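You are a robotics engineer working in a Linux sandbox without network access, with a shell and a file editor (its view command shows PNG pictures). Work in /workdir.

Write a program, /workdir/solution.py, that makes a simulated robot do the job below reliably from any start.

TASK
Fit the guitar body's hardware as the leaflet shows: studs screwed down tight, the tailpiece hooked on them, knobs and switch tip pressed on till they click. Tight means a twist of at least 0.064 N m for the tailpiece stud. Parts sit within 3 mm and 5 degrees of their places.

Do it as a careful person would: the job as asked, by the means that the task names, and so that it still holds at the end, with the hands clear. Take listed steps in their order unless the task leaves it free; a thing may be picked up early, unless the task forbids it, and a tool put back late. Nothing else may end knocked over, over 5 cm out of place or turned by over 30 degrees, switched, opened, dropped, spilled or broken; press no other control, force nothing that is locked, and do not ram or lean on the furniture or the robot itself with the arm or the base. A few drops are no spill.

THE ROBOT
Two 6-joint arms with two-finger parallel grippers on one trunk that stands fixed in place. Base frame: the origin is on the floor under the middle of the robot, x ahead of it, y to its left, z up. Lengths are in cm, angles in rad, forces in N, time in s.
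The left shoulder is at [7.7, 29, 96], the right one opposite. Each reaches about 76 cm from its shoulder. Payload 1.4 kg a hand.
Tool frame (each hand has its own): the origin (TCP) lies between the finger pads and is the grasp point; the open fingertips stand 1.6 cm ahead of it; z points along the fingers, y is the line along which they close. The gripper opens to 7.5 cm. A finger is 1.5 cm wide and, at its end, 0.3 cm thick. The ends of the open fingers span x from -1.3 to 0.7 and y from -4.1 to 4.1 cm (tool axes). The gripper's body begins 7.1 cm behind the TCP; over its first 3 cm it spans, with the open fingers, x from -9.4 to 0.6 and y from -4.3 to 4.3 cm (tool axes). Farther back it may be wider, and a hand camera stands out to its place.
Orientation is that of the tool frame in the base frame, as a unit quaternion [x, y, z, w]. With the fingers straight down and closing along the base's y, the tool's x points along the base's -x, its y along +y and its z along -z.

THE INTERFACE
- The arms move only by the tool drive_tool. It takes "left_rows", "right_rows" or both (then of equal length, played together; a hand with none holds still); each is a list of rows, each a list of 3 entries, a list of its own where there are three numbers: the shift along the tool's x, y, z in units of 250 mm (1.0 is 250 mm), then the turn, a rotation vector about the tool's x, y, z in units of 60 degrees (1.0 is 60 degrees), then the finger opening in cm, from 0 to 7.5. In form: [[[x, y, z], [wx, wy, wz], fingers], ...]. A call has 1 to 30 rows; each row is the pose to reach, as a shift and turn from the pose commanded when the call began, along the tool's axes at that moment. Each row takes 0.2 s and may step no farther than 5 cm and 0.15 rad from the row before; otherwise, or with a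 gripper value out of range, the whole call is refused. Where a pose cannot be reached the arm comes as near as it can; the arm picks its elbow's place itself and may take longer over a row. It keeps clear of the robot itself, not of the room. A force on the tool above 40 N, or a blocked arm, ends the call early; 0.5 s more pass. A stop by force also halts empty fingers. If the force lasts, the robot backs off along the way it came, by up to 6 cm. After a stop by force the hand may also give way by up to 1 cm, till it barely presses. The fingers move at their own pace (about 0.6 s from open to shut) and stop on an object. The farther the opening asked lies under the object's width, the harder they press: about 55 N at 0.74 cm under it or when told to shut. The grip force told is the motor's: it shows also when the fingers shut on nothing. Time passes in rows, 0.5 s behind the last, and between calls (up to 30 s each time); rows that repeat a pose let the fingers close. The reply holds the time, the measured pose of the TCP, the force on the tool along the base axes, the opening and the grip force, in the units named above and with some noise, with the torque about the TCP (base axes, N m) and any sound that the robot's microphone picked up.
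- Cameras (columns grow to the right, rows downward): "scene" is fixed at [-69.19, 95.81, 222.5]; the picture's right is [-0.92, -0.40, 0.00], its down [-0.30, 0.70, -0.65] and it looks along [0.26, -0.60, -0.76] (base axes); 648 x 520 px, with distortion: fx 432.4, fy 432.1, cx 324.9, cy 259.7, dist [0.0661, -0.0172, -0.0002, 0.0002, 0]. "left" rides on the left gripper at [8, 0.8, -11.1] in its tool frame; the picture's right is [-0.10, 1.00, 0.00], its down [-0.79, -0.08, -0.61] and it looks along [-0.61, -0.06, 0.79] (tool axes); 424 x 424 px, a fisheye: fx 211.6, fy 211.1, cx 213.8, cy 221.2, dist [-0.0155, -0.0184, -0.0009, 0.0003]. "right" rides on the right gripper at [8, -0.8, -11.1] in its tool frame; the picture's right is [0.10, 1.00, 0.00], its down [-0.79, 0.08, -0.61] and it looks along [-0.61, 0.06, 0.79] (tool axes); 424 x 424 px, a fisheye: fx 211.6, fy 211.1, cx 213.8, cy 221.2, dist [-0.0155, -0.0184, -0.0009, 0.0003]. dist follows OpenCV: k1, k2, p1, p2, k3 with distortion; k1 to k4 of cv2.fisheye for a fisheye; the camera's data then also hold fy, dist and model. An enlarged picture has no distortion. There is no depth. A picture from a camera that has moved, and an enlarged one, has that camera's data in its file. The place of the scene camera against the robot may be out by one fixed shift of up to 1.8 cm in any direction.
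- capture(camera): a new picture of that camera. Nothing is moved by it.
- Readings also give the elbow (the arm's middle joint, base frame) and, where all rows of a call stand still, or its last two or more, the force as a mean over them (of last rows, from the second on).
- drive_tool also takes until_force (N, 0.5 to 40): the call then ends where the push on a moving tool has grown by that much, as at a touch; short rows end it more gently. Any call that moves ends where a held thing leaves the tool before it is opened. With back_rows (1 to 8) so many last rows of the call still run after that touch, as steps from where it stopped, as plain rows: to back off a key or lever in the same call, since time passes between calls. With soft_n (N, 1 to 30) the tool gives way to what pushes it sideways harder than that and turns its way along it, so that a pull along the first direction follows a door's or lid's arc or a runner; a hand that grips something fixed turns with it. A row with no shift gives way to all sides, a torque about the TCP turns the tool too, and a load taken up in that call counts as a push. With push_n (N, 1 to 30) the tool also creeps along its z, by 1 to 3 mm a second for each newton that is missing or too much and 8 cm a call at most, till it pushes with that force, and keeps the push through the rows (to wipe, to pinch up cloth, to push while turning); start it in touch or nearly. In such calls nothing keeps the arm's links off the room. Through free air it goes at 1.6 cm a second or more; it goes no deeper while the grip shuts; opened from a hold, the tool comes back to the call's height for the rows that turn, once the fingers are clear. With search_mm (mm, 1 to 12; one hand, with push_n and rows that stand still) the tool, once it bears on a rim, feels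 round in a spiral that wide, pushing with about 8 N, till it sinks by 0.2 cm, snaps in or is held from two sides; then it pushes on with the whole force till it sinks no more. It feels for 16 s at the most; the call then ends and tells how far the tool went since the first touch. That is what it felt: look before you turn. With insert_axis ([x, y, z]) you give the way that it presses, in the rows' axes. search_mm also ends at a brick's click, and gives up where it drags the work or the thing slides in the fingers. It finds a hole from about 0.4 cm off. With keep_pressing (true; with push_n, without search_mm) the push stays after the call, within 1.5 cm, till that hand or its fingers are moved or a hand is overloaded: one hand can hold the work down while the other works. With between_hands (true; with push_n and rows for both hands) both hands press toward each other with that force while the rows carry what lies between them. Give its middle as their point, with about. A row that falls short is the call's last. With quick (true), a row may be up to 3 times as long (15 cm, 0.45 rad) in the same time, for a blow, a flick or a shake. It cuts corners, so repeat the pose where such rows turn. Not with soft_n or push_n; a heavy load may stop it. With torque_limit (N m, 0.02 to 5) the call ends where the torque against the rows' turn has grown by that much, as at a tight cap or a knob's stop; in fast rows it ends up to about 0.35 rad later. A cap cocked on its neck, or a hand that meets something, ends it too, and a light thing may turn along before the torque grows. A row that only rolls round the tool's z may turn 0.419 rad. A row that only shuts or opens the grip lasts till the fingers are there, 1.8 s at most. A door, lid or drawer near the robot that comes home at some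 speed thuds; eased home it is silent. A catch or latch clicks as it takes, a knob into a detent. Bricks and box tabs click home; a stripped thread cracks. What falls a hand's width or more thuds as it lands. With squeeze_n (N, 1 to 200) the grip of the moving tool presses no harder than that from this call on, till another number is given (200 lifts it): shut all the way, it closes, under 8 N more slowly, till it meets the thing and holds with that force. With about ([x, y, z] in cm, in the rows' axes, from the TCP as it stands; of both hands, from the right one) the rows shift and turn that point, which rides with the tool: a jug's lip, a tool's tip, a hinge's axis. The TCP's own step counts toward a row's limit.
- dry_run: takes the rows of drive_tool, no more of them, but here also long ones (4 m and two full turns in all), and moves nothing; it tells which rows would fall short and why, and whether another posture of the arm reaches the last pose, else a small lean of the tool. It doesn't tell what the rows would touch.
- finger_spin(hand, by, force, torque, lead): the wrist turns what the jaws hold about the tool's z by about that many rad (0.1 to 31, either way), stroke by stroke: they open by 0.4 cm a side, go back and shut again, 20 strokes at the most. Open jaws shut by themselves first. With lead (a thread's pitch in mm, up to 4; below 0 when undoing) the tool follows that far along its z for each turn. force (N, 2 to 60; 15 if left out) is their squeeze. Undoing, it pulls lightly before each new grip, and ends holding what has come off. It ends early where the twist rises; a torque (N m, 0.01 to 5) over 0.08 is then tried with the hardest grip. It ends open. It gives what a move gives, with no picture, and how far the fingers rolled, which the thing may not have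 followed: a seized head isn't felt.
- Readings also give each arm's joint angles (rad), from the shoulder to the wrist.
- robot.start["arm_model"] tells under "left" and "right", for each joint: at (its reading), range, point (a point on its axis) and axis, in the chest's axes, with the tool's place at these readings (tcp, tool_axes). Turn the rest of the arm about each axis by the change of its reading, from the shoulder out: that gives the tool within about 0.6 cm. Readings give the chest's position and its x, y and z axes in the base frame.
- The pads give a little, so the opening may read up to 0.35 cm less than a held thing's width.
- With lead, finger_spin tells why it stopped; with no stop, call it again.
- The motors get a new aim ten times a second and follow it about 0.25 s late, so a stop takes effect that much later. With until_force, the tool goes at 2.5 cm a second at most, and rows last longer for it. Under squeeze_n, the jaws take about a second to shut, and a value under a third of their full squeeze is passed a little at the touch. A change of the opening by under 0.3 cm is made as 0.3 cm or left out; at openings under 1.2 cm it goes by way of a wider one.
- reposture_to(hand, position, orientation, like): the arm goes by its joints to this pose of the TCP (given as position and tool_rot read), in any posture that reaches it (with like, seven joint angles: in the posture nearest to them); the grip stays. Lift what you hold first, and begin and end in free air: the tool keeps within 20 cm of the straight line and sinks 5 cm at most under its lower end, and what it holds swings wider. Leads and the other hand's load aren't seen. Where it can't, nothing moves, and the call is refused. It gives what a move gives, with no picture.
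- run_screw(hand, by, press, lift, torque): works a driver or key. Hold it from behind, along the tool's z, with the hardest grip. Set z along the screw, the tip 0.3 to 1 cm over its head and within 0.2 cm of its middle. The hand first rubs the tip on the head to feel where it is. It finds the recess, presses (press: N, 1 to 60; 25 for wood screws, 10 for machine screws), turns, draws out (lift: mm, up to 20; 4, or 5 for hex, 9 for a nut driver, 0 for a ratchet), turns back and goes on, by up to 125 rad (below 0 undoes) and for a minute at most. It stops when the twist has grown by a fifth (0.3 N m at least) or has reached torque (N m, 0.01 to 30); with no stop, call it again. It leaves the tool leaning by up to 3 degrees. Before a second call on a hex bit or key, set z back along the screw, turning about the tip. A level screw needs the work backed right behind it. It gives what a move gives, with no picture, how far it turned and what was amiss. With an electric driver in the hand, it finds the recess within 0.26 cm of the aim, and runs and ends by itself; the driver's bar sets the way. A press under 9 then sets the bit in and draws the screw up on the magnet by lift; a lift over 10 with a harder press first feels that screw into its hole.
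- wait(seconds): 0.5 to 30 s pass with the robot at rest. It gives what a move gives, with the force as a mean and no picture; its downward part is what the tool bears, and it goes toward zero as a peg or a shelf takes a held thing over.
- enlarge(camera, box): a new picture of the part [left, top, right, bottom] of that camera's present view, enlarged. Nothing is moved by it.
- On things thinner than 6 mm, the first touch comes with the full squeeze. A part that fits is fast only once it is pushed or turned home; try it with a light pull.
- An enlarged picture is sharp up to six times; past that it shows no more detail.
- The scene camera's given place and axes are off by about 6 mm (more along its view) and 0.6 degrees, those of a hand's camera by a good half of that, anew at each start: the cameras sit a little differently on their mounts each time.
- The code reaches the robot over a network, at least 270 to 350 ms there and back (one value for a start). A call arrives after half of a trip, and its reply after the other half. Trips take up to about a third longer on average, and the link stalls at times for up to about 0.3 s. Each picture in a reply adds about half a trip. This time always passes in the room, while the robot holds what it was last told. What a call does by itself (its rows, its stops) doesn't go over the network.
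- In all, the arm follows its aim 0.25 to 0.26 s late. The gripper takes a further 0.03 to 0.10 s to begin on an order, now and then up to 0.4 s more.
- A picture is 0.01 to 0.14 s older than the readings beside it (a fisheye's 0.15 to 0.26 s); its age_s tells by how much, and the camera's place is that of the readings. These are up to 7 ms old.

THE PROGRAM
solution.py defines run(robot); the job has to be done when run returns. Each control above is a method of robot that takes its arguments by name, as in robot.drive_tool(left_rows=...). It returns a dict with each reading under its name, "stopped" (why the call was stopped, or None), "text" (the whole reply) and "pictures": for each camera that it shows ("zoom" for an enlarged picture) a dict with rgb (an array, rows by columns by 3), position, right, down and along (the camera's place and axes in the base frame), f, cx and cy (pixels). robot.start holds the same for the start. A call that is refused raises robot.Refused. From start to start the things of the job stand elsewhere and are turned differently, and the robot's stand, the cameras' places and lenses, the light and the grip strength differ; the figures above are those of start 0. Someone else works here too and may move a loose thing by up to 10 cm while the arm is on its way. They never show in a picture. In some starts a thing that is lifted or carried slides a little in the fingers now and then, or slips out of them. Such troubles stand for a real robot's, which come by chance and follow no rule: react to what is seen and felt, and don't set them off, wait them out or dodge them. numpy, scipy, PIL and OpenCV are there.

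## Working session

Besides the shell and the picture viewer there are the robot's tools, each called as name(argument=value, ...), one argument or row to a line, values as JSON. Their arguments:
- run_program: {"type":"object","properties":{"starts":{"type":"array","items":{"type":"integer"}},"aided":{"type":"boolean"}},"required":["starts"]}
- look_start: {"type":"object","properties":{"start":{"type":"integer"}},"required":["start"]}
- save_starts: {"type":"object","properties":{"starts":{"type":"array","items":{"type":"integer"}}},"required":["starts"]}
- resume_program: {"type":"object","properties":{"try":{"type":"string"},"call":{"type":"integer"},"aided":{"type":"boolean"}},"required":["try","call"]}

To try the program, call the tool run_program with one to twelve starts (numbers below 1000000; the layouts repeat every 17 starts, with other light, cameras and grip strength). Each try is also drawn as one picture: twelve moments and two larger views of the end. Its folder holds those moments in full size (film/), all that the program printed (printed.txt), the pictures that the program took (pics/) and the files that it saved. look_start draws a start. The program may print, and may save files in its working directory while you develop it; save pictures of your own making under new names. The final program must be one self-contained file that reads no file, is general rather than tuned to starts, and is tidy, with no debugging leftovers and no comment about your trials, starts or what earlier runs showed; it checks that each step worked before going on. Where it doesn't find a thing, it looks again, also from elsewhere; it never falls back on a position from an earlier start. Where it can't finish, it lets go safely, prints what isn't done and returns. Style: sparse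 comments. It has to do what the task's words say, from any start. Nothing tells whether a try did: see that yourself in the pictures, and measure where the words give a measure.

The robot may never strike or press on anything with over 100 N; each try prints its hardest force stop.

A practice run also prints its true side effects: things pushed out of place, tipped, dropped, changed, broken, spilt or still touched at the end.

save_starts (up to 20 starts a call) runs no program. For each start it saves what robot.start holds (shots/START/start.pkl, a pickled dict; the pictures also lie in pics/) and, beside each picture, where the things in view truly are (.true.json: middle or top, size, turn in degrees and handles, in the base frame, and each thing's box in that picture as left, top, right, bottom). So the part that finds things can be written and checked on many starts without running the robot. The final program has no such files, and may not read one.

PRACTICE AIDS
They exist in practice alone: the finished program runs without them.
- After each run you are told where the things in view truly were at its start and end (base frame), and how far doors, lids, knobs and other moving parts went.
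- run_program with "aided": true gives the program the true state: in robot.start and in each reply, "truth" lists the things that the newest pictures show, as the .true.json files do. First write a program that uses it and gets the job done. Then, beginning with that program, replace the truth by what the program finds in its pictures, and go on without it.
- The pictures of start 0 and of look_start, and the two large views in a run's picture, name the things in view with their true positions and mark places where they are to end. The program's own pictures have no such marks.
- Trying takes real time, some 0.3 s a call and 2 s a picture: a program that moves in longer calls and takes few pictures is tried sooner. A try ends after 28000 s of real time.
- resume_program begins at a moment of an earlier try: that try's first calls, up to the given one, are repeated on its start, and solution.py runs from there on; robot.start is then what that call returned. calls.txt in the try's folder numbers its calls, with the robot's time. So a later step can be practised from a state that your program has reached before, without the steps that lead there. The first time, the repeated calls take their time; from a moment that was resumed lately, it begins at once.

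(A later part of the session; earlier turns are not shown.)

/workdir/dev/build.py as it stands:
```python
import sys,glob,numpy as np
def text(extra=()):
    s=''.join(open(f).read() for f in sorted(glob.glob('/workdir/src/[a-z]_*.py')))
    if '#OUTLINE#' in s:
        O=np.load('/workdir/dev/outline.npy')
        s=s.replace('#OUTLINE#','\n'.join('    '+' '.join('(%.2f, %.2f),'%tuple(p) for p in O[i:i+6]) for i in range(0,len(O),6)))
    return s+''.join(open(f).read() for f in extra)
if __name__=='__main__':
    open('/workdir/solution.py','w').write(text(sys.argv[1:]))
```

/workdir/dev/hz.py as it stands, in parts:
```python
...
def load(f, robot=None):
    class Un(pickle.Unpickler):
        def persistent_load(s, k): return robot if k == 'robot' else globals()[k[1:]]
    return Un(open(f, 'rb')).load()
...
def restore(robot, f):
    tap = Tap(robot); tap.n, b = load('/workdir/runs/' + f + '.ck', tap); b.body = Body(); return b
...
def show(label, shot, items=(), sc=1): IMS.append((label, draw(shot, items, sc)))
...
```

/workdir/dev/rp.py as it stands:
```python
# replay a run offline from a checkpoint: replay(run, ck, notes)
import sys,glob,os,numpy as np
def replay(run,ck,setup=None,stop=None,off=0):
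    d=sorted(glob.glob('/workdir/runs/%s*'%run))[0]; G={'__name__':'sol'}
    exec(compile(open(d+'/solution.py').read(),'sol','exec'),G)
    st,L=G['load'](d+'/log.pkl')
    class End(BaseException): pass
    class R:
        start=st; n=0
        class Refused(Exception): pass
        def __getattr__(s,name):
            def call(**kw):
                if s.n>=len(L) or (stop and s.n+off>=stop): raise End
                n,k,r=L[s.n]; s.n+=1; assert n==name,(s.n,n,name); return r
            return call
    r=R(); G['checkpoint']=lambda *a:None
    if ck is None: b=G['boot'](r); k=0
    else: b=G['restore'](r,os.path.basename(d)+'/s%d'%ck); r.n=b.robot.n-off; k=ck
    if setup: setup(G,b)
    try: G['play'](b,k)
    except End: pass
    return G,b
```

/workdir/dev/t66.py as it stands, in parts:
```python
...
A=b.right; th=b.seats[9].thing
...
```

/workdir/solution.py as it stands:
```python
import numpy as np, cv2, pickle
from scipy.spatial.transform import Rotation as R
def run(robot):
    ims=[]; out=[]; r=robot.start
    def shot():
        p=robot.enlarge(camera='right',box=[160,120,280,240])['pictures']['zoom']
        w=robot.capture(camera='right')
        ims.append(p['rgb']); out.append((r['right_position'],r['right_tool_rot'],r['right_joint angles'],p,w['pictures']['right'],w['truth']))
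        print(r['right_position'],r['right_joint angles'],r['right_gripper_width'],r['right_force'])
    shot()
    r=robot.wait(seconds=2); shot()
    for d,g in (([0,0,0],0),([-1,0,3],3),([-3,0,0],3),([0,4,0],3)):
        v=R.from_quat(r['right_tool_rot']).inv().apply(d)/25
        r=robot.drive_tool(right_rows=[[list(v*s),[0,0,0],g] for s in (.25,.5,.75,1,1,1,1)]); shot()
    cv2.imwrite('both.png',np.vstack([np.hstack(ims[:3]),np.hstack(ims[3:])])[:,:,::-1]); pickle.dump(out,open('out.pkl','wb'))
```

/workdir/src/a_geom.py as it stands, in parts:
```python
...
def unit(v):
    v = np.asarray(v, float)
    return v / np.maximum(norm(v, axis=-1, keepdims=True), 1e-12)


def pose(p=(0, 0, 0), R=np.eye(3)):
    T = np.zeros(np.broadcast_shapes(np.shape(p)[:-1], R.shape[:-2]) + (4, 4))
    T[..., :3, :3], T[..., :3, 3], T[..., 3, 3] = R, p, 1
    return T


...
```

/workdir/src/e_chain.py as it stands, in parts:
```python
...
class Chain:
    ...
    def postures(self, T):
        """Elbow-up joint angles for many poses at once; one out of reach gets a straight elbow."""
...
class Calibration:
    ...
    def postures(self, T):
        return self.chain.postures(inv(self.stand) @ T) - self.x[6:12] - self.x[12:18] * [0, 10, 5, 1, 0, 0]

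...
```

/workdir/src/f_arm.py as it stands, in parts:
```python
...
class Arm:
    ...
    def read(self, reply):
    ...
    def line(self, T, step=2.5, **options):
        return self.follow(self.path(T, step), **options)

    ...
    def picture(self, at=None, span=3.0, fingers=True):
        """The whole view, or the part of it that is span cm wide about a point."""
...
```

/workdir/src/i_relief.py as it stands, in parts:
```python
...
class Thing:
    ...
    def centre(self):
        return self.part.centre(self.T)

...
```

resume_program(
  try="053_start63",
  call=381,
  aided=true,
)

```text
start 63: the program ran to its end; ended at 739 s after 17 calls; force stops 0; side effects: none; picture: runs/055_start63/film.png
truly, at the start (base frame, cm): soapbar pickup middle [65.5, -25.5, 75.1], turned 90.0 degrees; soapbar pickup middle [54.8, -30.1, 75.1], turned -91.0 degrees; tailpiece middle [56.5, 29.1, 77.0], turned -90.0 degrees; bridge middle [56.5, 34.5, 76.9], turned -90.0 degrees; tailpiece stud middle [33.4, 30.3, 74.6], turned -94.0 degrees; control knob middle [52.1, -23.8, 74.8], turned 74.0 degrees; control knob middle [31.9, -25.4, 75.2], turned 104.0 degrees; control knob middle [38.5, -34.3, 74.8], turned -47.0 degrees; bass ukulele neck middle [39.0, -64.5, 75.4], turned -90.0 degrees; purple power lead middle [38.7, 57.5, 74.3]; purple power plug middle [48.5, 53.5, 74.6], turned -90.0 degrees; knob board middle [39.5, -24.6, 74.8], turned -86.0 degrees; parts board middle [50.0, 32.0, 75.1], turned -90.0 degrees; orange patch plug middle [48.6, 68.5, 74.7], turned -90.0 degrees
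truly, at the end (base frame, cm): soapbar pickup middle [49.5, -6.2, 78.3], turned 90.0 degrees; soapbar pickup middle [49.5, 2.6, 78.3], turned 90.0 degrees; tailpiece stud middle [33.4, 30.3, 74.6], turned -94.0 degrees; control knob middle [52.1, -23.8, 74.8], turned 74.0 degrees; control knob middle [31.9, -25.4, 75.2], turned 104.0 degrees; control knob middle [38.5, -34.3, 74.8], turned -47.0 degrees; switch tip middle [74.1, -32.5, 74.4], turned 43.0 degrees; knob board middle [39.5, -24.6, 74.8], turned -86.0 degrees; purple power lead middle [38.7, 57.5, 74.3]; purple power plug middle [48.5, 53.5, 74.6], turned -90.0 degrees; leaflet middle [78.7, 3.4, 87.3], turned -82.0 degrees; orange patch plug middle [48.6, 68.5, 74.7], turned -90.0 degrees; guitar body middle [49.5, 3.0, 77.3], turned -90.0 degrees; parts board middle [50.0, 32.0, 75.1], turned -90.0 degrees; bass ukulele neck middle [39.0, -64.5, 75.4], turned -90.0 degrees
[73.34, -32.28, 74.03] [0.003, 1.508, 0.0, 0.456, 0.38, 1.761, 0.148] 3.1 [-0.2, -0.6, -0.5]
[73.34, -32.29, 74.03] [0.003, 1.508, 0.0, 0.456, 0.38, 1.761, 0.148] 3.1 [0.4, 0.2, -1.0]
[73.19, -32.36, 74.29] [0.003, 1.482, 0.0, 0.499, 0.361, 1.763, 0.148] 0.0 [-7.6, 0.3, 0.7]
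[72.35, -32.34, 77.06] [0.003, 1.325, 0.0, 0.716, 0.298, 1.765, 0.15] 3.0 [-9.8, -0.9, -0.2]
[67.92, -32.31, 74.36] [0.003, 1.176, 0.0, 1.1, 0.12, 1.765, 0.154] 3.0 [-2.6, 0.6, -2.5]
[68.36, -28.88, 75.05] [0.066, 1.18, 0.0, 1.068, 0.145, 1.803, 0.192] 3.0 [-3.2, -1.7, -2.0]
```

```bash
cd /workdir; cp runs/055*/both.png dev/m.png
```

```text
(no output)
```

View /workdir/dev/m.png

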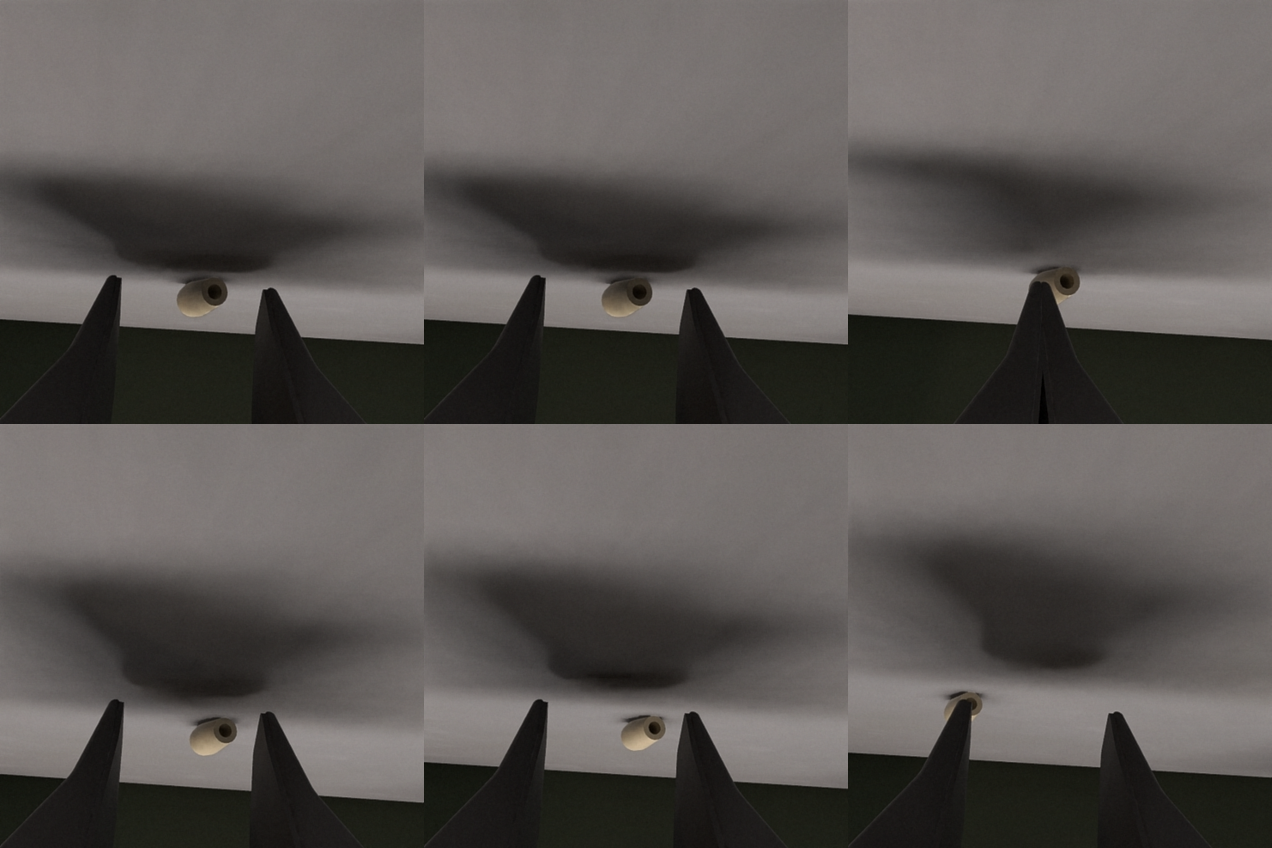

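```bash
cd /workdir/dev; python3 - <<'E'
import pickle,numpy as np,cv2,glob
o=pickle.load(open(glob.glob('/workdir/runs/055*/out.pkl')[0],'rb'))
for p,r,q,z,w,t in o:
    print(p,r,np.round(w['position'],2),np.round(w['along'],3),w['age_s'])
    print('   ',[(x['name'][:8],x.get('box') or x.get('boxes')) for x in t][:6])
cv2.imwrite('m.png',np.vstack([np.hstack([x[4]['rgb'] for x in o[:3]]),np.hstack([x[4]['rgb'] for x in o[3:]])])[:,:,::-1])
E
```

```text
[73.34, -32.28, 74.03] [0.103, 0.912, -0.057, 0.392] [ 59.91 -29.85  75.75] [ 0.979 -0.176 -0.1  ] 0.234
    [('soapbar ', None), ('soapbar ', None), ('tailpiec', None), ('bridge', None), ('tailpiec', None), ('control ', None)]
[73.34, -32.29, 74.03] [0.103, 0.912, -0.057, 0.392] [ 59.91 -29.86  75.75] [ 0.979 -0.176 -0.101] 0.21
    [('soapbar ', None), ('soapbar ', None), ('tailpiec', None), ('bridge', None), ('tailpiec', None), ('control ', None)]
[73.19, -32.36, 74.29] [0.104, 0.912, -0.059, 0.392] [ 59.82 -29.9   76.03] [ 0.979 -0.178 -0.099] 0.235
    [('soapbar ', None), ('soapbar ', None), ('tailpiec', None), ('bridge', None), ('tailpiec', None), ('control ', None)]
[72.35, -32.34, 77.06] [0.104, 0.911, -0.058, 0.396] [ 58.59 -29.88  78.69] [ 0.978 -0.18  -0.11 ] 0.237
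    [('soapbar ', None), ('soapbar ', None), ('tailpiec', None), ('bridge', None), ('tailpiec', None), ('control ', None)]
[67.92, -32.31, 74.36] [0.104, 0.922, -0.061, 0.369] [ 54.88 -29.82  76.99] [ 0.973 -0.182 -0.142] 0.212
    [('soapbar ', None), ('soapbar ', None), ('tailpiec', None), ('bridge', None), ('tailpiec', None), ('control ', None)]
[68.36, -28.88, 75.05] [0.101, 0.92, -0.061, 0.374] [ 55.05 -26.51  77.32] [ 0.975 -0.174 -0.138] 0.23
    [('soapbar ', None), ('soapbar ', None), ('tailpiec', None), ('bridge', None), ('tailpiec', None), ('control ', None)]
```

View /workdir/dev/m.png

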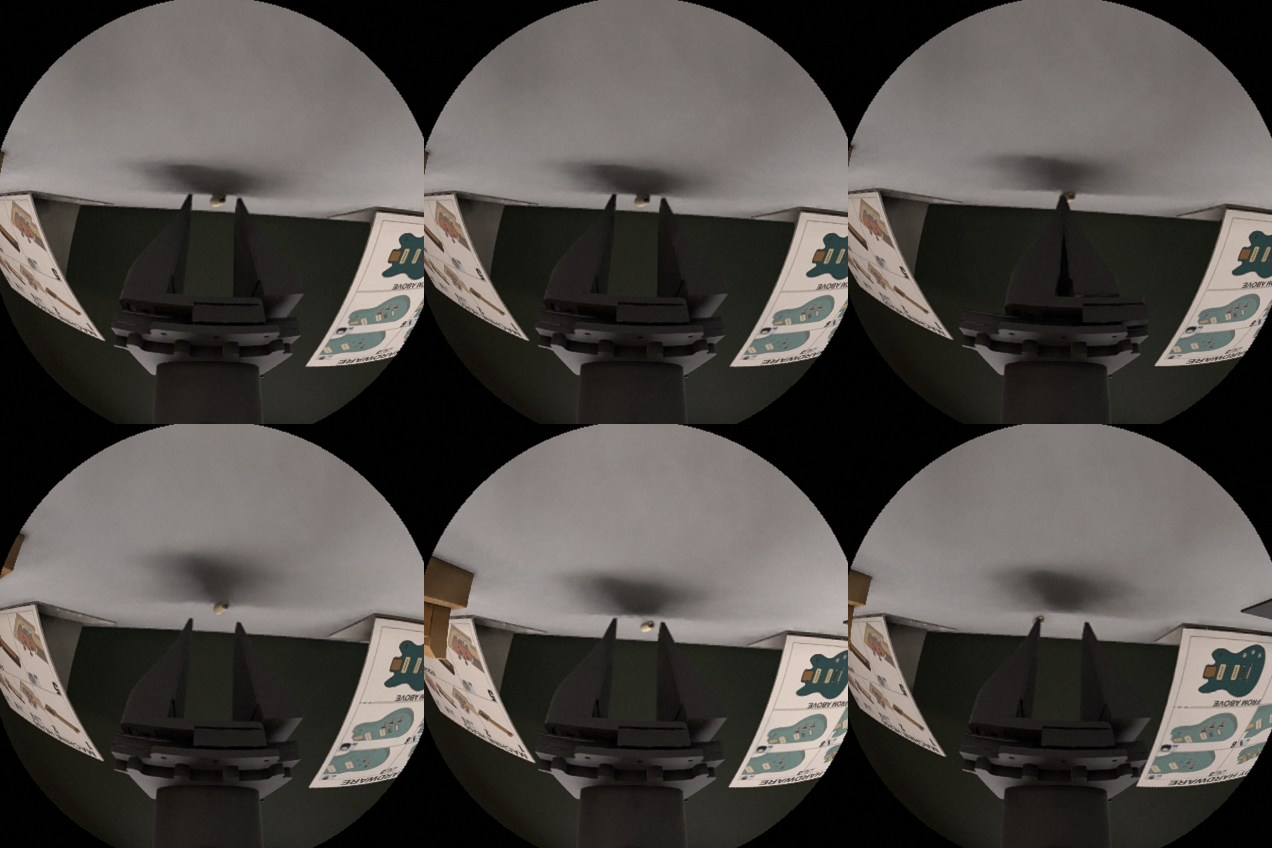

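```bash
cd /workdir/dev; python3 - <<'E'
import pickle,numpy as np,cv2,glob
o=pickle.load(open(glob.glob('/workdir/runs/055*/out.pkl')[0],'rb'))
for x in o[0][5]:
    if x['name'] in('leaflet','switch tip'): print(x)
for p,r,q,z,w,t in o: print(np.round(z['position'],2),np.round(w['position'],2),z['f'],z['cx'],z['cy'])
print({k:v for k,v in o[0][4].items() if k!='rgb'})
E
ls ../runs/055*/pics | head -5; ls ../runs/055*/film; sed -n 1,60p ../src/d_shot.py
```

```text
{'name': 'switch tip', 'centre': [74.1, -32.5, 74.4], 'size': [1.0, 1.0, 1.8], 'yaw': 43.0, 'tilt': 85, 'foot_top_z': [73.8, 75.1]}
{'name': 'leaflet', 'centre': [78.7, 3.4, 87.3], 'size': [42.0, 19.3, 26.5], 'yaw': -82.0, 'tilt': 0, 'foot_top_z': [74.0, 100.5]}
[ 59.91 -29.85  75.75] [ 59.91 -29.85  75.75] 662.3 188.3 361.5
[ 59.91 -29.86  75.75] [ 59.91 -29.86  75.75] 662.3 188.3 361.5
[ 59.81 -29.89  76.03] [ 59.82 -29.9   76.03] 662.3 188.3 361.5
[ 58.6  -29.88  78.68] [ 58.59 -29.88  78.69] 662.3 188.3 361.5
[ 54.88 -29.82  76.98] [ 54.88 -29.82  76.99] 662.3 188.3 361.5
[ 55.05 -26.52  77.31] [ 55.05 -26.51  77.32] 662.3 188.3 361.5
{'position': array([ 59.91, -29.85,  75.75]), 'right': array([ 0.1665,  0.9816, -0.0939]), 'down': array([0.1151, 0.0752, 0.9905]), 'along': array([ 0.9793, -0.1758, -0.1004]), 'f': 211.6, 'cx': 213.8, 'cy': 221.2, 'fy': 211.1, 'dist': array([-0.0155, -0.0184, -0.0009,  0.0003]), 'model': 'fisheye', 'age_s': 0.234}
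430_zoom.json
430_zoom.png
431_right.json
431_right.png
433_zoom.json
00_718s.png
01_718s.png
02_718s.png
03_718s.png
04_718s.png
05_718s.png
06_739s.png
07_739s.png
08_739s.png
09_739s.png
10_739s.png
11_739s.png
# ---------------------------------------------------------------- pictures

def sample(image, u):
    u = np.asarray(u, np.float32)
    flat = u.reshape(-1, 2)
    flat = np.pad(flat, ((0, -len(flat) % 256 or 256), (0, 0))).reshape(-1, 256, 2)
    values = cv2.remap(image, flat, None, cv2.INTER_LINEAR, borderMode=cv2.BORDER_REPLICATE)
    return values.reshape((-1,) + image.shape[2:])[:u.size // 2].reshape(u.shape[:-1] + image.shape[2:])


class Shot:
    """A picture and the pose T of the camera that took it."""

    def __init__(self, picture, T):
        self.T = T
        self.k = np.array(picture['dist']) if picture.get('model') == 'fisheye' else None
        self.f = np.array([picture['f'], picture.get('fy', picture['f'])])
        self.c = np.array([picture['cx'], picture['cy']]) - (0 if self.k is None else 0.5)
        self.rgb = cv2.GaussianBlur(picture['rgb'].astype(np.float32), (0, 0), 0.8)
        self.size = np.array(self.rgb.shape[1::-1])
        self.seen = np.zeros(self.rgb.shape[:2], np.float32)
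        self.seen[3:-3, 3:-3] = 1
        if self.k is not None:
            self.seen *= norm(self.pixels() - self.c, axis=-1) < 0.93 * self.f[0]

    @property
    def eye(self):
        return self.T[:3, 3]

    def pixels(self):
        return np.stack(np.meshgrid(np.arange(self.size[0]), np.arange(self.size[1])), -1)

    def project(self, P):
        C = (np.asarray(P, float) - self.eye) @ self.T[:3, :3]
        if self.k is None:
            return C[..., :2] / np.maximum(C[..., 2:], 0.05) * self.f + self.c
        r = norm(C[..., :2], axis=-1, keepdims=True) + 1e-9
        t = np.minimum(np.arctan2(r, C[..., 2:]), 1.6)
        return C[..., :2] / r * t * np.polyval(np.r_[self.k[::-1], 1], t * t) * self.f + self.c

    def ray(self, u):
        x = (np.asarray(u, float) - self.c) / self.f
        r = t = norm(x, axis=-1, keepdims=True) + 1e-9
        if self.k is None:
            t = np.arctan(r)
        else:
            for _ in range(6):
                t = np.minimum(r / np.polyval(np.r_[self.k[::-1], 1], t * t), 1.6)
        return np.concatenate([x / r * np.sin(t), np.cos(t)], -1) @ self.T[:3, :3].T

    def on_level(self, u, z):
        d = self.ray(u)
        return self.eye + d * (z - self.eye[2]) / np.minimum(d[..., 2:], -0.02)

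    def scale(self, P):
        """Pixels per cm at a point."""
        across = unit(np.cross(P - self.eye, self.T[:3, 1]))
        return norm(self.project(P + 0.01 * across) - self.project(P), axis=-1) * 100

    def shows(self, P):
```

```bash
cd /workdir/dev; sed -n '1,/^sys.stdout=so/p' t66.py > t68.py; cat >> t68.py <<'E'
G['dump']((381,b),d+'/x.ck')
E
python3 t68.py; cd ..; cat > dev/e34.py <<'E'
@guarded
def run(robot):
    b=restore(robot,'053_start63/x'); A=b.right; th=b.seats[9].thing; H=A.tool
    def look(tag):
        for k in range(2):
            s=A.picture(th.centre,4.5); c=th.centre; ray=unit(c-s.eye)
            f=max((Fit(TIP.shape,pose(d*ray+e*Z)@th.T,[s],[1,1,1,.05,.05,.1],np.geomspace(.4,.04,8),c+d*ray) for d in (0,1.5,3) for e in (-.5,0,.5)),key=lambda f:f.support)
            print(tag,'%.2f'%f.support,'believed %.2f'%norm(c-s.eye),'seen %.2f'%norm(TIP.centre(f.T)-s.eye),np.round(TIP.centre(f.T)-c,2),np.round(s.eye,1),np.round(A.q,2),b.robot.r.get('right_force'))
            show(tag,s,[(TIP.shape,th.T)])
            if k==0: A.read(b.robot.wait(seconds=2))
    for d in ([-3,0,1],[-3,0,3],[-3,0,6],[-3,0,3],[-3,0,1],[-3,0,0]):
        A.line(pose(d)@H); look(str(d))
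E
python3 dev/build.py dev/hz.py dev/e32.py dev/e34.py
```

```text
(no output)
```

resume_program(
  try="053_start63",
  call=381,
  aided=false,
)

```text
start 63: the program ran to its end; ended at 723 s after 2 calls; force stops 0; side effects: none; picture: runs/056_start63/film.png
truly, at the start (base frame, cm): soapbar pickup middle [65.5, -25.5, 75.1], turned 90.0 degrees; soapbar pickup middle [54.8, -30.1, 75.1], turned -91.0 degrees; tailpiece middle [56.5, 29.1, 77.0], turned -90.0 degrees; bridge middle [56.5, 34.5, 76.9], turned -90.0 degrees; tailpiece stud middle [33.4, 30.3, 74.6], turned -94.0 degrees; control knob middle [52.1, -23.8, 74.8], turned 74.0 degrees; control knob middle [31.9, -25.4, 75.2], turned 104.0 degrees; control knob middle [38.5, -34.3, 74.8], turned -47.0 degrees; bass ukulele neck middle [39.0, -64.5, 75.4], turned -90.0 degrees; purple power lead middle [38.7, 57.5, 74.3]; purple power plug middle [48.5, 53.5, 74.6], turned -90.0 degrees; knob board middle [39.5, -24.6, 74.8], turned -86.0 degrees; parts board middle [50.0, 32.0, 75.1], turned -90.0 degrees; orange patch plug middle [48.6, 68.5, 74.7], turned -90.0 degrees
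truly, at the end (base frame, cm): soapbar pickup middle [49.5, -6.2, 78.3], turned 90.0 degrees; soapbar pickup middle [49.5, 2.6, 78.3], turned 90.0 degrees; tailpiece stud middle [33.4, 30.3, 74.6], turned -94.0 degrees; control knob middle [52.1, -23.8, 74.8], turned 74.0 degrees; control knob middle [31.9, -25.4, 75.2], turned 104.0 degrees; control knob middle [38.5, -34.3, 74.8], turned -47.0 degrees; knob board middle [39.5, -24.6, 74.8], turned -86.0 degrees; purple power lead middle [38.7, 57.5, 74.3]; purple power plug middle [48.5, 53.5, 74.6], turned -90.0 degrees; orange patch plug middle [48.6, 68.5, 74.7], turned -90.0 degrees; leaflet middle [78.7, 3.4, 87.3], turned -82.0 degrees; parts board middle [50.0, 32.0, 75.1], turned -90.0 degrees; guitar body middle [49.5, 3.0, 77.3], turned -90.0 degrees; bass ukulele neck middle [39.0, -64.5, 75.4], turned -90.0 degrees
Traceback (most recent call last):
```

```bash
cd /workdir; cat runs/056*/log.txt; cp runs/056*/show0.png dev/m.png
```

```text
Traceback (most recent call last):
  File "solution.py", line 2064, in run
    try: f(robot)
         ~^^^^^^^
  File "solution.py", line 2148, in run
    A.line(pose(d)@H); look(str(d))
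    ~~~~~~^^^^^^^^^^^
  File "solution.py", line 767, in line
    return self.follow(self.path(T, step), **options)
           ~~~~~~~~~~~^^^^^^^^^^^^^^^^^^^^^^^^^^^^^^^
  File "solution.py", line 744, in follow
    raise Trouble('the %s arm was held up (%s)' % (self.side, reply['stopped']))
<run_path>.Trouble: the right arm was held up (None)
cp: cannot stat 'runs/056*/show0.png': No such file or directory
```

View /workdir/dev/m.png

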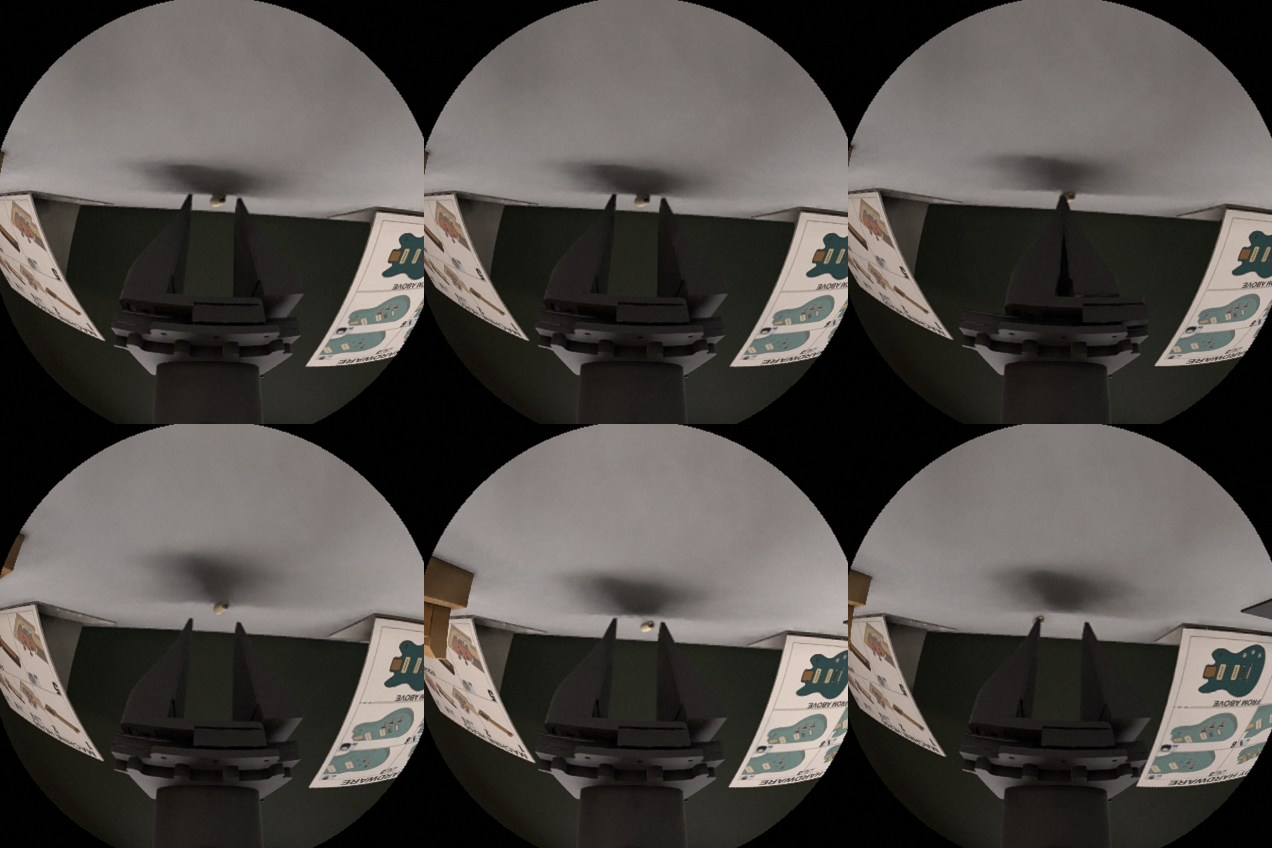

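```bash
cd /workdir; python3 - <<'E'
s=open('dev/e34.py').read()
s=s.replace("        A.line(pose(d)@H); look(str(d))","        with suppress(Trouble): A.line(pose(d)@H)\n        look(str(d))").replace("    for d in ([-3","    look('here')\n    for d in ([-3")
open('dev/e34.py','w').write(s)
E
python3 dev/build.py dev/hz.py dev/e32.py dev/e34.py
```

```text
(no output)
```

resume_program(
  try="053_start63",
  call=381,
  aided=true,
)

```text
start 63: the program ran to its end; ended at 760 s after 27 calls; force stops 0; side effects: none; picture: runs/057_start63/film.png
truly, at the start (base frame, cm): soapbar pickup middle [65.5, -25.5, 75.1], turned 90.0 degrees; soapbar pickup middle [54.8, -30.1, 75.1], turned -91.0 degrees; tailpiece middle [56.5, 29.1, 77.0], turned -90.0 degrees; bridge middle [56.5, 34.5, 76.9], turned -90.0 degrees; tailpiece stud middle [33.4, 30.3, 74.6], turned -94.0 degrees; control knob middle [52.1, -23.8, 74.8], turned 74.0 degrees; control knob middle [31.9, -25.4, 75.2], turned 104.0 degrees; control knob middle [38.5, -34.3, 74.8], turned -47.0 degrees; bass ukulele neck middle [39.0, -64.5, 75.4], turned -90.0 degrees; purple power lead middle [38.7, 57.5, 74.3]; purple power plug middle [48.5, 53.5, 74.6], turned -90.0 degrees; knob board middle [39.5, -24.6, 74.8], turned -86.0 degrees; parts board middle [50.0, 32.0, 75.1], turned -90.0 degrees; orange patch plug middle [48.6, 68.5, 74.7], turned -90.0 degrees
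truly, at the end (base frame, cm): soapbar pickup middle [49.5, -6.2, 78.3], turned 90.0 degrees; soapbar pickup middle [49.5, 2.6, 78.3], turned 90.0 degrees; tailpiece middle [56.5, 29.1, 77.0], turned -90.0 degrees; bridge middle [56.5, 34.5, 76.9], turned -90.0 degrees; tailpiece stud middle [33.4, 30.3, 74.6], turned -94.0 degrees; control knob middle [52.1, -23.8, 74.8], turned 74.0 degrees; control knob middle [31.9, -25.4, 75.2], turned 104.0 degrees; control knob middle [38.5, -34.3, 74.8], turned -47.0 degrees; switch tip middle [74.1, -32.5, 74.4], turned 43.0 degrees; purple power lead middle [38.7, 57.5, 74.3]; knob board middle [39.5, -24.6, 74.8], turned -86.0 degrees; purple power plug middle [48.5, 53.5, 74.6], turned -90.0 degrees; leaflet middle [78.7, 3.4, 87.3], turned -82.0 degrees; orange patch plug middle [48.6, 68.5, 74.7], turned -90.0 degrees; parts board middle [50.0, 32.0, 75.1], turned -90.0 degrees; guitar body middle [49.5, 3.0, 77.3], turned -90.0 degrees
```

```bash
cd /workdir; cat runs/057*/log.txt; cp runs/057*/show0.png dev/m.png
```

```text
here 0.78 believed 15.41 seen 17.87 [ 2.45 -0.16 -0.25] [  9.7 -33.2  -2.3] [0.   1.51 0.46 0.38 1.76 0.15] None
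here 0.78 believed 15.40 seen 17.87 [ 2.46 -0.18 -0.23] [  9.7 -33.2  -2.3] [0.   1.51 0.46 0.38 1.76 0.15] None
[-3, 0, 1] 0.00 believed 18.03 seen 18.17 [ 0.   0.  -0.5] [  7.6 -33.3   0.8] [0.   1.19 0.99 0.09 1.76 0.15] None
[-3, 0, 1] 0.82 believed 18.97 seen 18.98 [-0.1  -0.18 -0.4 ] [  6.5 -33.2   0. ] [0.   1.2  0.99 0.15 1.77 0.15] None
[-3, 0, 3] 0.84 believed 19.14 seen 19.25 [ 0.07 -0.17 -0.08] [  6.4 -33.2   0.3] [0.   1.2  0.98 0.17 1.76 0.15] None
[-3, 0, 3] 0.84 believed 19.11 seen 19.23 [ 0.08 -0.17 -0.06] [  6.4 -33.2   0.4] [0.   1.2  0.97 0.17 1.76 0.15] None
[-3, 0, 6] 0.71 believed 19.74 seen 19.81 [ 0.03 -0.16 -0.08] [  6.5 -33.2   2.8] [0.   1.17 0.94 0.25 1.76 0.15] None
[-3, 0, 6] 0.70 believed 19.71 seen 19.75 [-0.   -0.17 -0.06] [  6.5 -33.2   2.9] [0.   1.17 0.94 0.25 1.76 0.15] None
[-3, 0, 3] 0.80 believed 19.03 seen 19.15 [ 0.11 -0.06 -0.04] [  6.6 -33.1   0.7] [0.   1.21 0.95 0.2  1.76 0.15] None
[-3, 0, 3] 0.79 believed 19.01 seen 19.14 [ 0.11 -0.07 -0.05] [  6.6 -33.1   0.7] [0.   1.21 0.95 0.2  1.76 0.15] None
[-3, 0, 1] 0.81 believed 18.72 seen 18.87 [ 0.12 -0.14 -0.07] [  6.4 -33.2  -1.7] [0.   1.26 0.95 0.15 1.76 0.15] None
[-3, 0, 1] 0.84 believed 18.70 seen 18.89 [ 0.18 -0.13 -0.04] [  6.5 -33.2  -1.7] [0.   1.26 0.95 0.15 1.76 0.15] None
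[-3, 0, 0] 0.78 believed 18.19 seen 18.57 [ 0.36 -0.18 -0.12] [  6.9 -33.3  -2.2] [0.   1.27 0.95 0.12 1.76 0.14] None
[-3, 0, 0] 0.79 believed 18.17 seen 18.51 [ 0.32 -0.17 -0.1 ] [  6.9 -33.3  -2.2] [0.   1.27 0.94 0.12 1.76 0.14] None
```

View /workdir/dev/m.png

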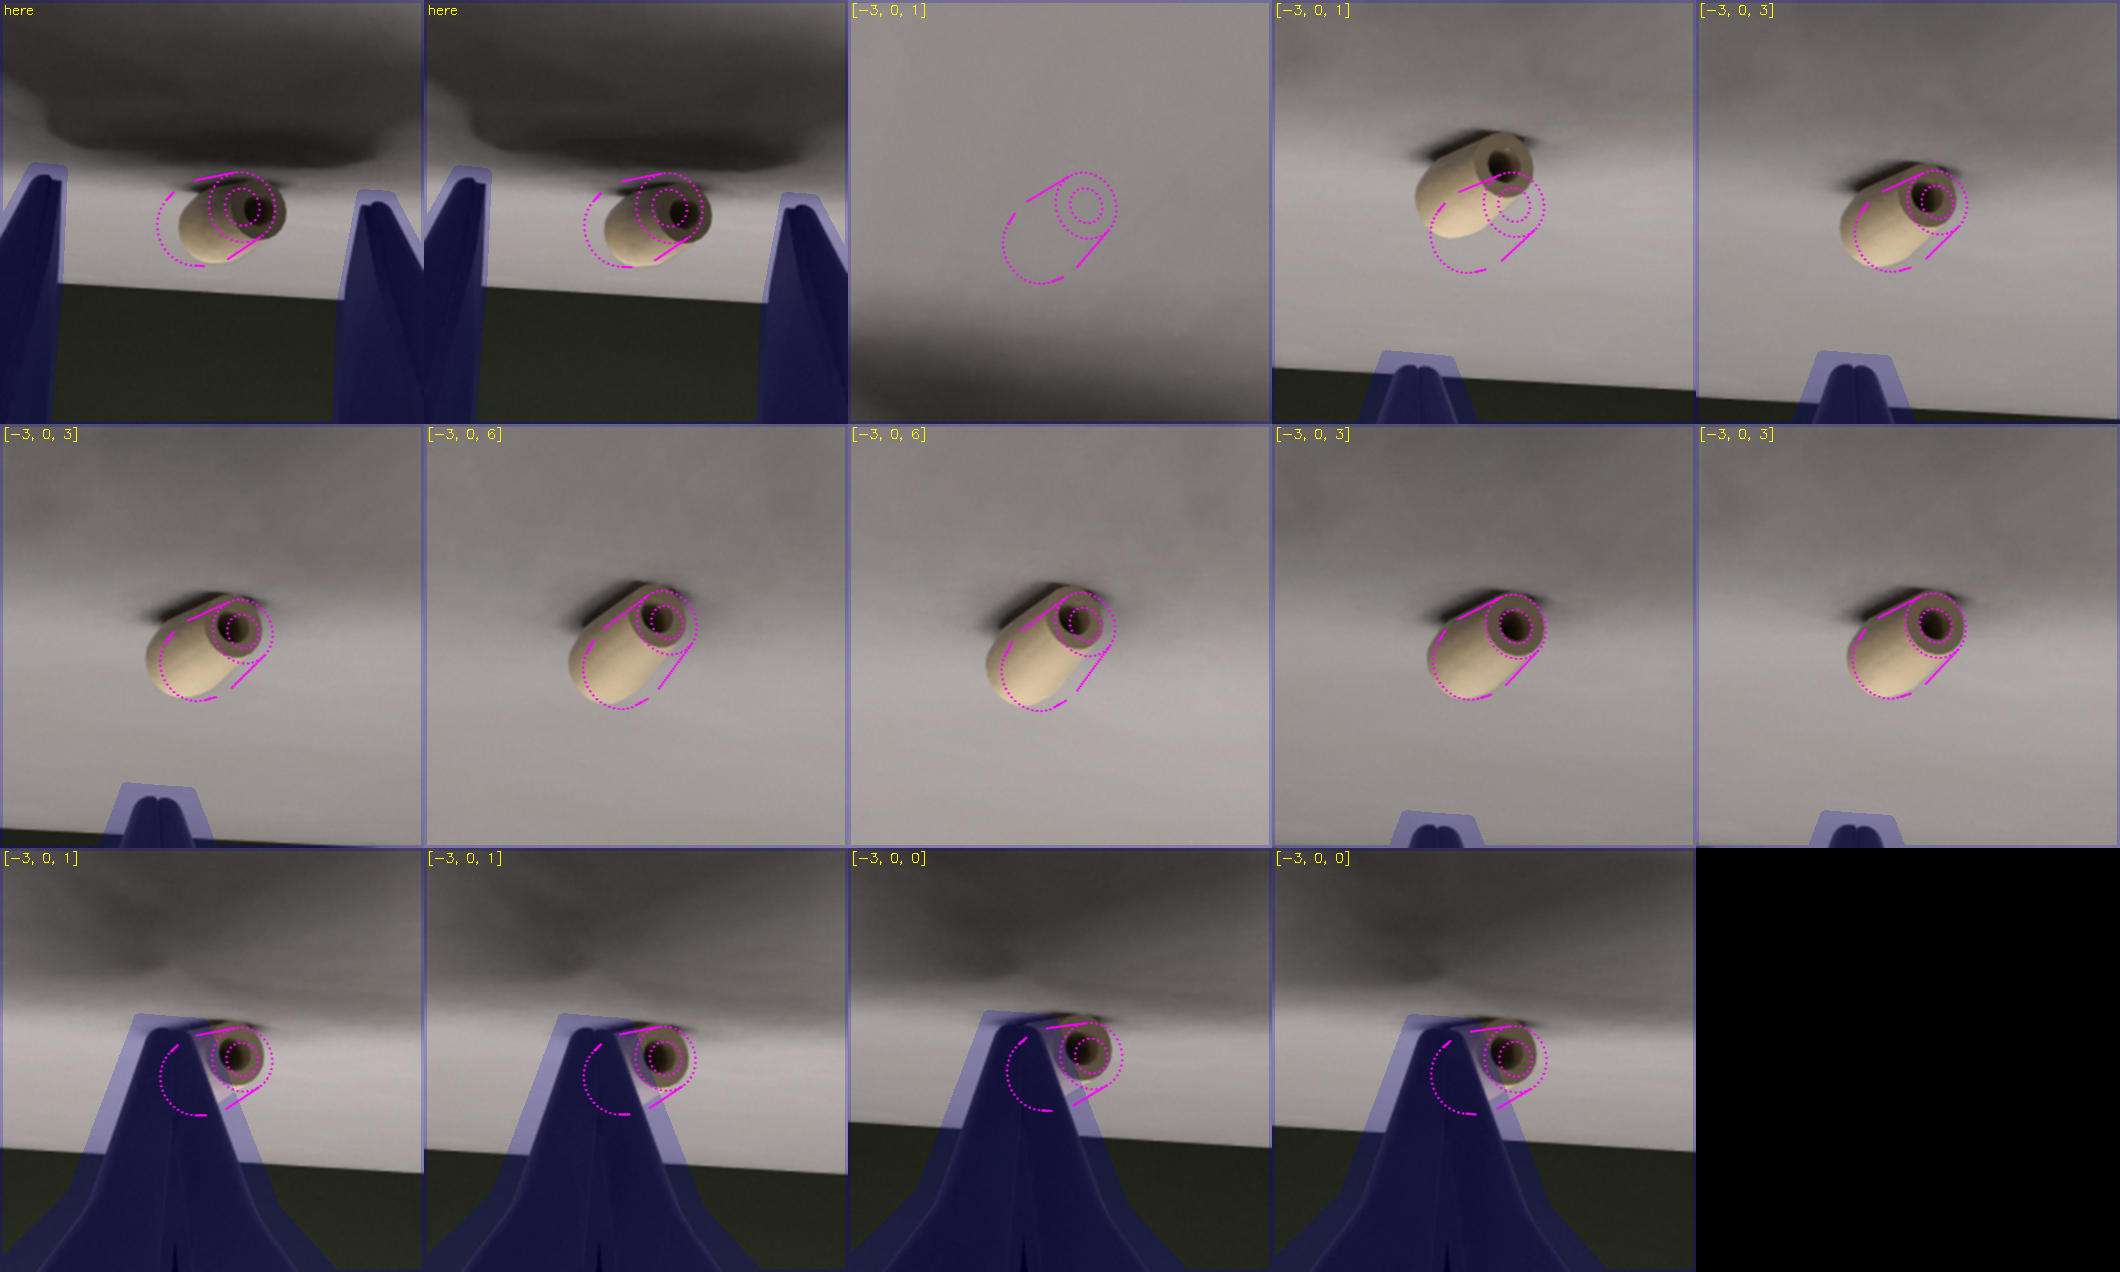

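```bash
cd /workdir; cat > dev/e34.py <<'E'
@guarded
def run(robot):
    b=restore(robot,'053_start63/x'); A=b.right; th=b.seats[9].thing; H=A.tool; A.grip=3.1
    def look(tag):
        A.read(b.robot.wait(seconds=1))
        s=A.picture(th.centre,4.5); c=th.centre; ray=unit(c-s.eye)
        f=max((Fit(TIP.shape,pose(d*ray+e*Z)@th.T,[s],[1,1,1,.05,.05,.1],np.geomspace(.4,.04,8),c+d*ray) for d in (0,1.5,3) for e in (-.5,0,.5)),key=lambda f:f.support)
        print(tag,'%.2f'%f.support,'believed %.2f'%norm(c-s.eye),'seen %.2f'%norm(TIP.centre(f.T)-s.eye),np.round(TIP.centre(f.T)-c,2),np.round(s.eye,1),np.round(A.q,2))
        show(tag,s,[(TIP.shape,th.T)])
    for z in (7,3,1):
      for e in (1.0,.8,.7,.6,.5,.42):
        xs=np.arange(-5,4,.05); q=A.cal.postures(pose(np.c_[xs,0*xs,z+0*xs])@H); x=xs[abs(q[:,2]-e).argmin()]
        with suppress(Trouble): A.line(pose([x,0,z])@H)
        look(str((z,e)))
E
python3 dev/build.py dev/hz.py dev/e32.py dev/e34.py
```

```text
(no output)
```

resume_program(
  try="053_start63",
  call=381,
  aided=true,
)

```text
start 63: the program ran to its end; ended at 811 s after 60 calls; force stops 0; side effects: none; picture: runs/058_start63/film.png
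truly, at the start (base frame, cm): soapbar pickup middle [65.5, -25.5, 75.1], turned 90.0 degrees; soapbar pickup middle [54.8, -30.1, 75.1], turned -91.0 degrees; tailpiece middle [56.5, 29.1, 77.0], turned -90.0 degrees; bridge middle [56.5, 34.5, 76.9], turned -90.0 degrees; tailpiece stud middle [33.4, 30.3, 74.6], turned -94.0 degrees; control knob middle [52.1, -23.8, 74.8], turned 74.0 degrees; control knob middle [31.9, -25.4, 75.2], turned 104.0 degrees; control knob middle [38.5, -34.3, 74.8], turned -47.0 degrees; bass ukulele neck middle [39.0, -64.5, 75.4], turned -90.0 degrees; purple power lead middle [38.7, 57.5, 74.3]; purple power plug middle [48.5, 53.5, 74.6], turned -90.0 degrees; knob board middle [39.5, -24.6, 74.8], turned -86.0 degrees; parts board middle [50.0, 32.0, 75.1], turned -90.0 degrees; orange patch plug middle [48.6, 68.5, 74.7], turned -90.0 degrees
truly, at the end (base frame, cm): soapbar pickup middle [49.5, -6.2, 78.3], turned 90.0 degrees; soapbar pickup middle [49.5, 2.6, 78.3], turned 90.0 degrees; bridge middle [56.5, 34.5, 76.9], turned -90.0 degrees; tailpiece stud middle [33.4, 30.3, 74.6], turned -94.0 degrees; control knob middle [52.1, -23.8, 74.8], turned 74.0 degrees; control knob middle [31.9, -25.4, 75.2], turned 104.0 degrees; control knob middle [38.5, -34.3, 74.8], turned -47.0 degrees; switch tip middle [74.1, -32.5, 74.4], turned 43.0 degrees; purple power lead middle [38.7, 57.5, 74.3]; knob board middle [39.5, -24.6, 74.8], turned -86.0 degrees; purple power plug middle [48.5, 53.5, 74.6], turned -90.0 degrees; leaflet middle [78.7, 3.4, 87.3], turned -82.0 degrees; orange patch plug middle [48.6, 68.5, 74.7], turned -90.0 degrees; parts board middle [50.0, 32.0, 75.1], turned -90.0 degrees; guitar body middle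 [49.5, 3.0, 77.3], turned -90.0 degrees; leaflet middle [79.9, -75.0, 87.3], turned -90.0 degrees
```

```bash
cd /workdir; cat runs/058*/log.txt
```

```text
(7, 1.0) 0.76 believed 21.34 seen 21.28 [-0.14 -0.17 -0.09] [  5.9 -33.2   5.5] [0.   1.05 1.07 0.19 1.76 0.15]
(7, 0.8) 0.69 believed 19.08 seen 19.11 [ 0.01 -0.05 -0.03] [  8.  -33.2   4.7] [0.01 1.2  0.8  0.33 1.76 0.15]
(7, 0.7) 0.70 believed 18.61 seen 18.94 [ 0.35  0.   -0.05] [  8.9 -33.1   5.3] [0.01 1.26 0.67 0.4  1.76 0.15]
(7, 0.6) 0.66 believed 18.20 seen 18.82 [ 0.69 -0.08 -0.03] [  8.9 -33.2   4.5] [0.   1.31 0.59 0.45 1.76 0.15]
(7, 0.5) 0.67 believed 17.63 seen 18.94 [ 1.43 -0.16  0.03] [  8.9 -33.3   3.2] [0.   1.37 0.51 0.49 1.76 0.15]
(7, 0.42) 0.19 believed 17.49 seen 17.03 [-0.32 -0.18  0.51] [  8.7 -33.3   2.3] [0.   1.45 0.38 0.57 1.76 0.15]
(3, 1.0) 0.00 believed 20.58 seen 20.84 [ 0.   0.  -0.5] [  7.3 -33.2   6.4] [0.01 1.06 1.01 0.18 1.76 0.15]
(3, 0.8) 0.70 believed 20.42 seen 20.61 [ 0.22 -0.05  0.02] [  6.9 -33.1   5.4] [0.01 1.16 0.85 0.35 1.75 0.15]
(3, 0.7) 0.70 believed 19.47 seen 19.83 [ 0.4  -0.18  0.03] [  8.  -33.2   5.5] [0.   1.23 0.71 0.42 1.76 0.15]
(3, 0.6) 0.67 believed 18.43 seen 19.08 [ 0.7  -0.11 -0.03] [  8.8 -33.2   4.6] [0.   1.28 0.65 0.42 1.76 0.15]
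(3, 0.5) 0.67 believed 17.89 seen 19.02 [ 1.31 -0.12  0.06] [  9.5 -33.2   4.8] [0.   1.35 0.5  0.49 1.76 0.15]
(3, 0.42) 0.67 believed 17.78 seen 18.98 [ 1.38 -0.11  0.05] [  9.5 -33.2   4.7] [0.   1.35 0.5  0.48 1.76 0.14]
(1, 1.0) 0.76 believed 20.80 seen 20.75 [-0.05  0.05 -0.  ] [  6.3 -33.1   5. ] [0.01 1.06 1.08 0.15 1.76 0.15]
(1, 0.8) 0.66 believed 18.64 seen 18.76 [ 0.1  -0.17 -0.01] [  7.7 -33.3   2.8] [0.   1.2  0.88 0.24 1.76 0.14]
(1, 0.7) 0.68 believed 18.06 seen 18.28 [ 0.22 -0.12 -0.02] [  8.5 -33.3   3.4] [0.   1.24 0.78 0.3  1.76 0.15]
(1, 0.6) 0.70 believed 17.11 seen 17.69 [ 0.58 -0.09 -0.1 ] [  9.4 -33.2   3. ] [0.   1.32 0.64 0.36 1.76 0.15]
(1, 0.5) 0.72 believed 16.70 seen 17.64 [ 1.01 -0.01 -0.05] [  9.8 -33.1   2.8] [0.01 1.36 0.55 0.4  1.76 0.15]
(1, 0.42) 0.72 believed 16.65 seen 17.81 [ 1.21 -0.15 -0.08] [  9.7 -33.3   2.5] [0.   1.37 0.54 0.41 1.76 0.14]
```

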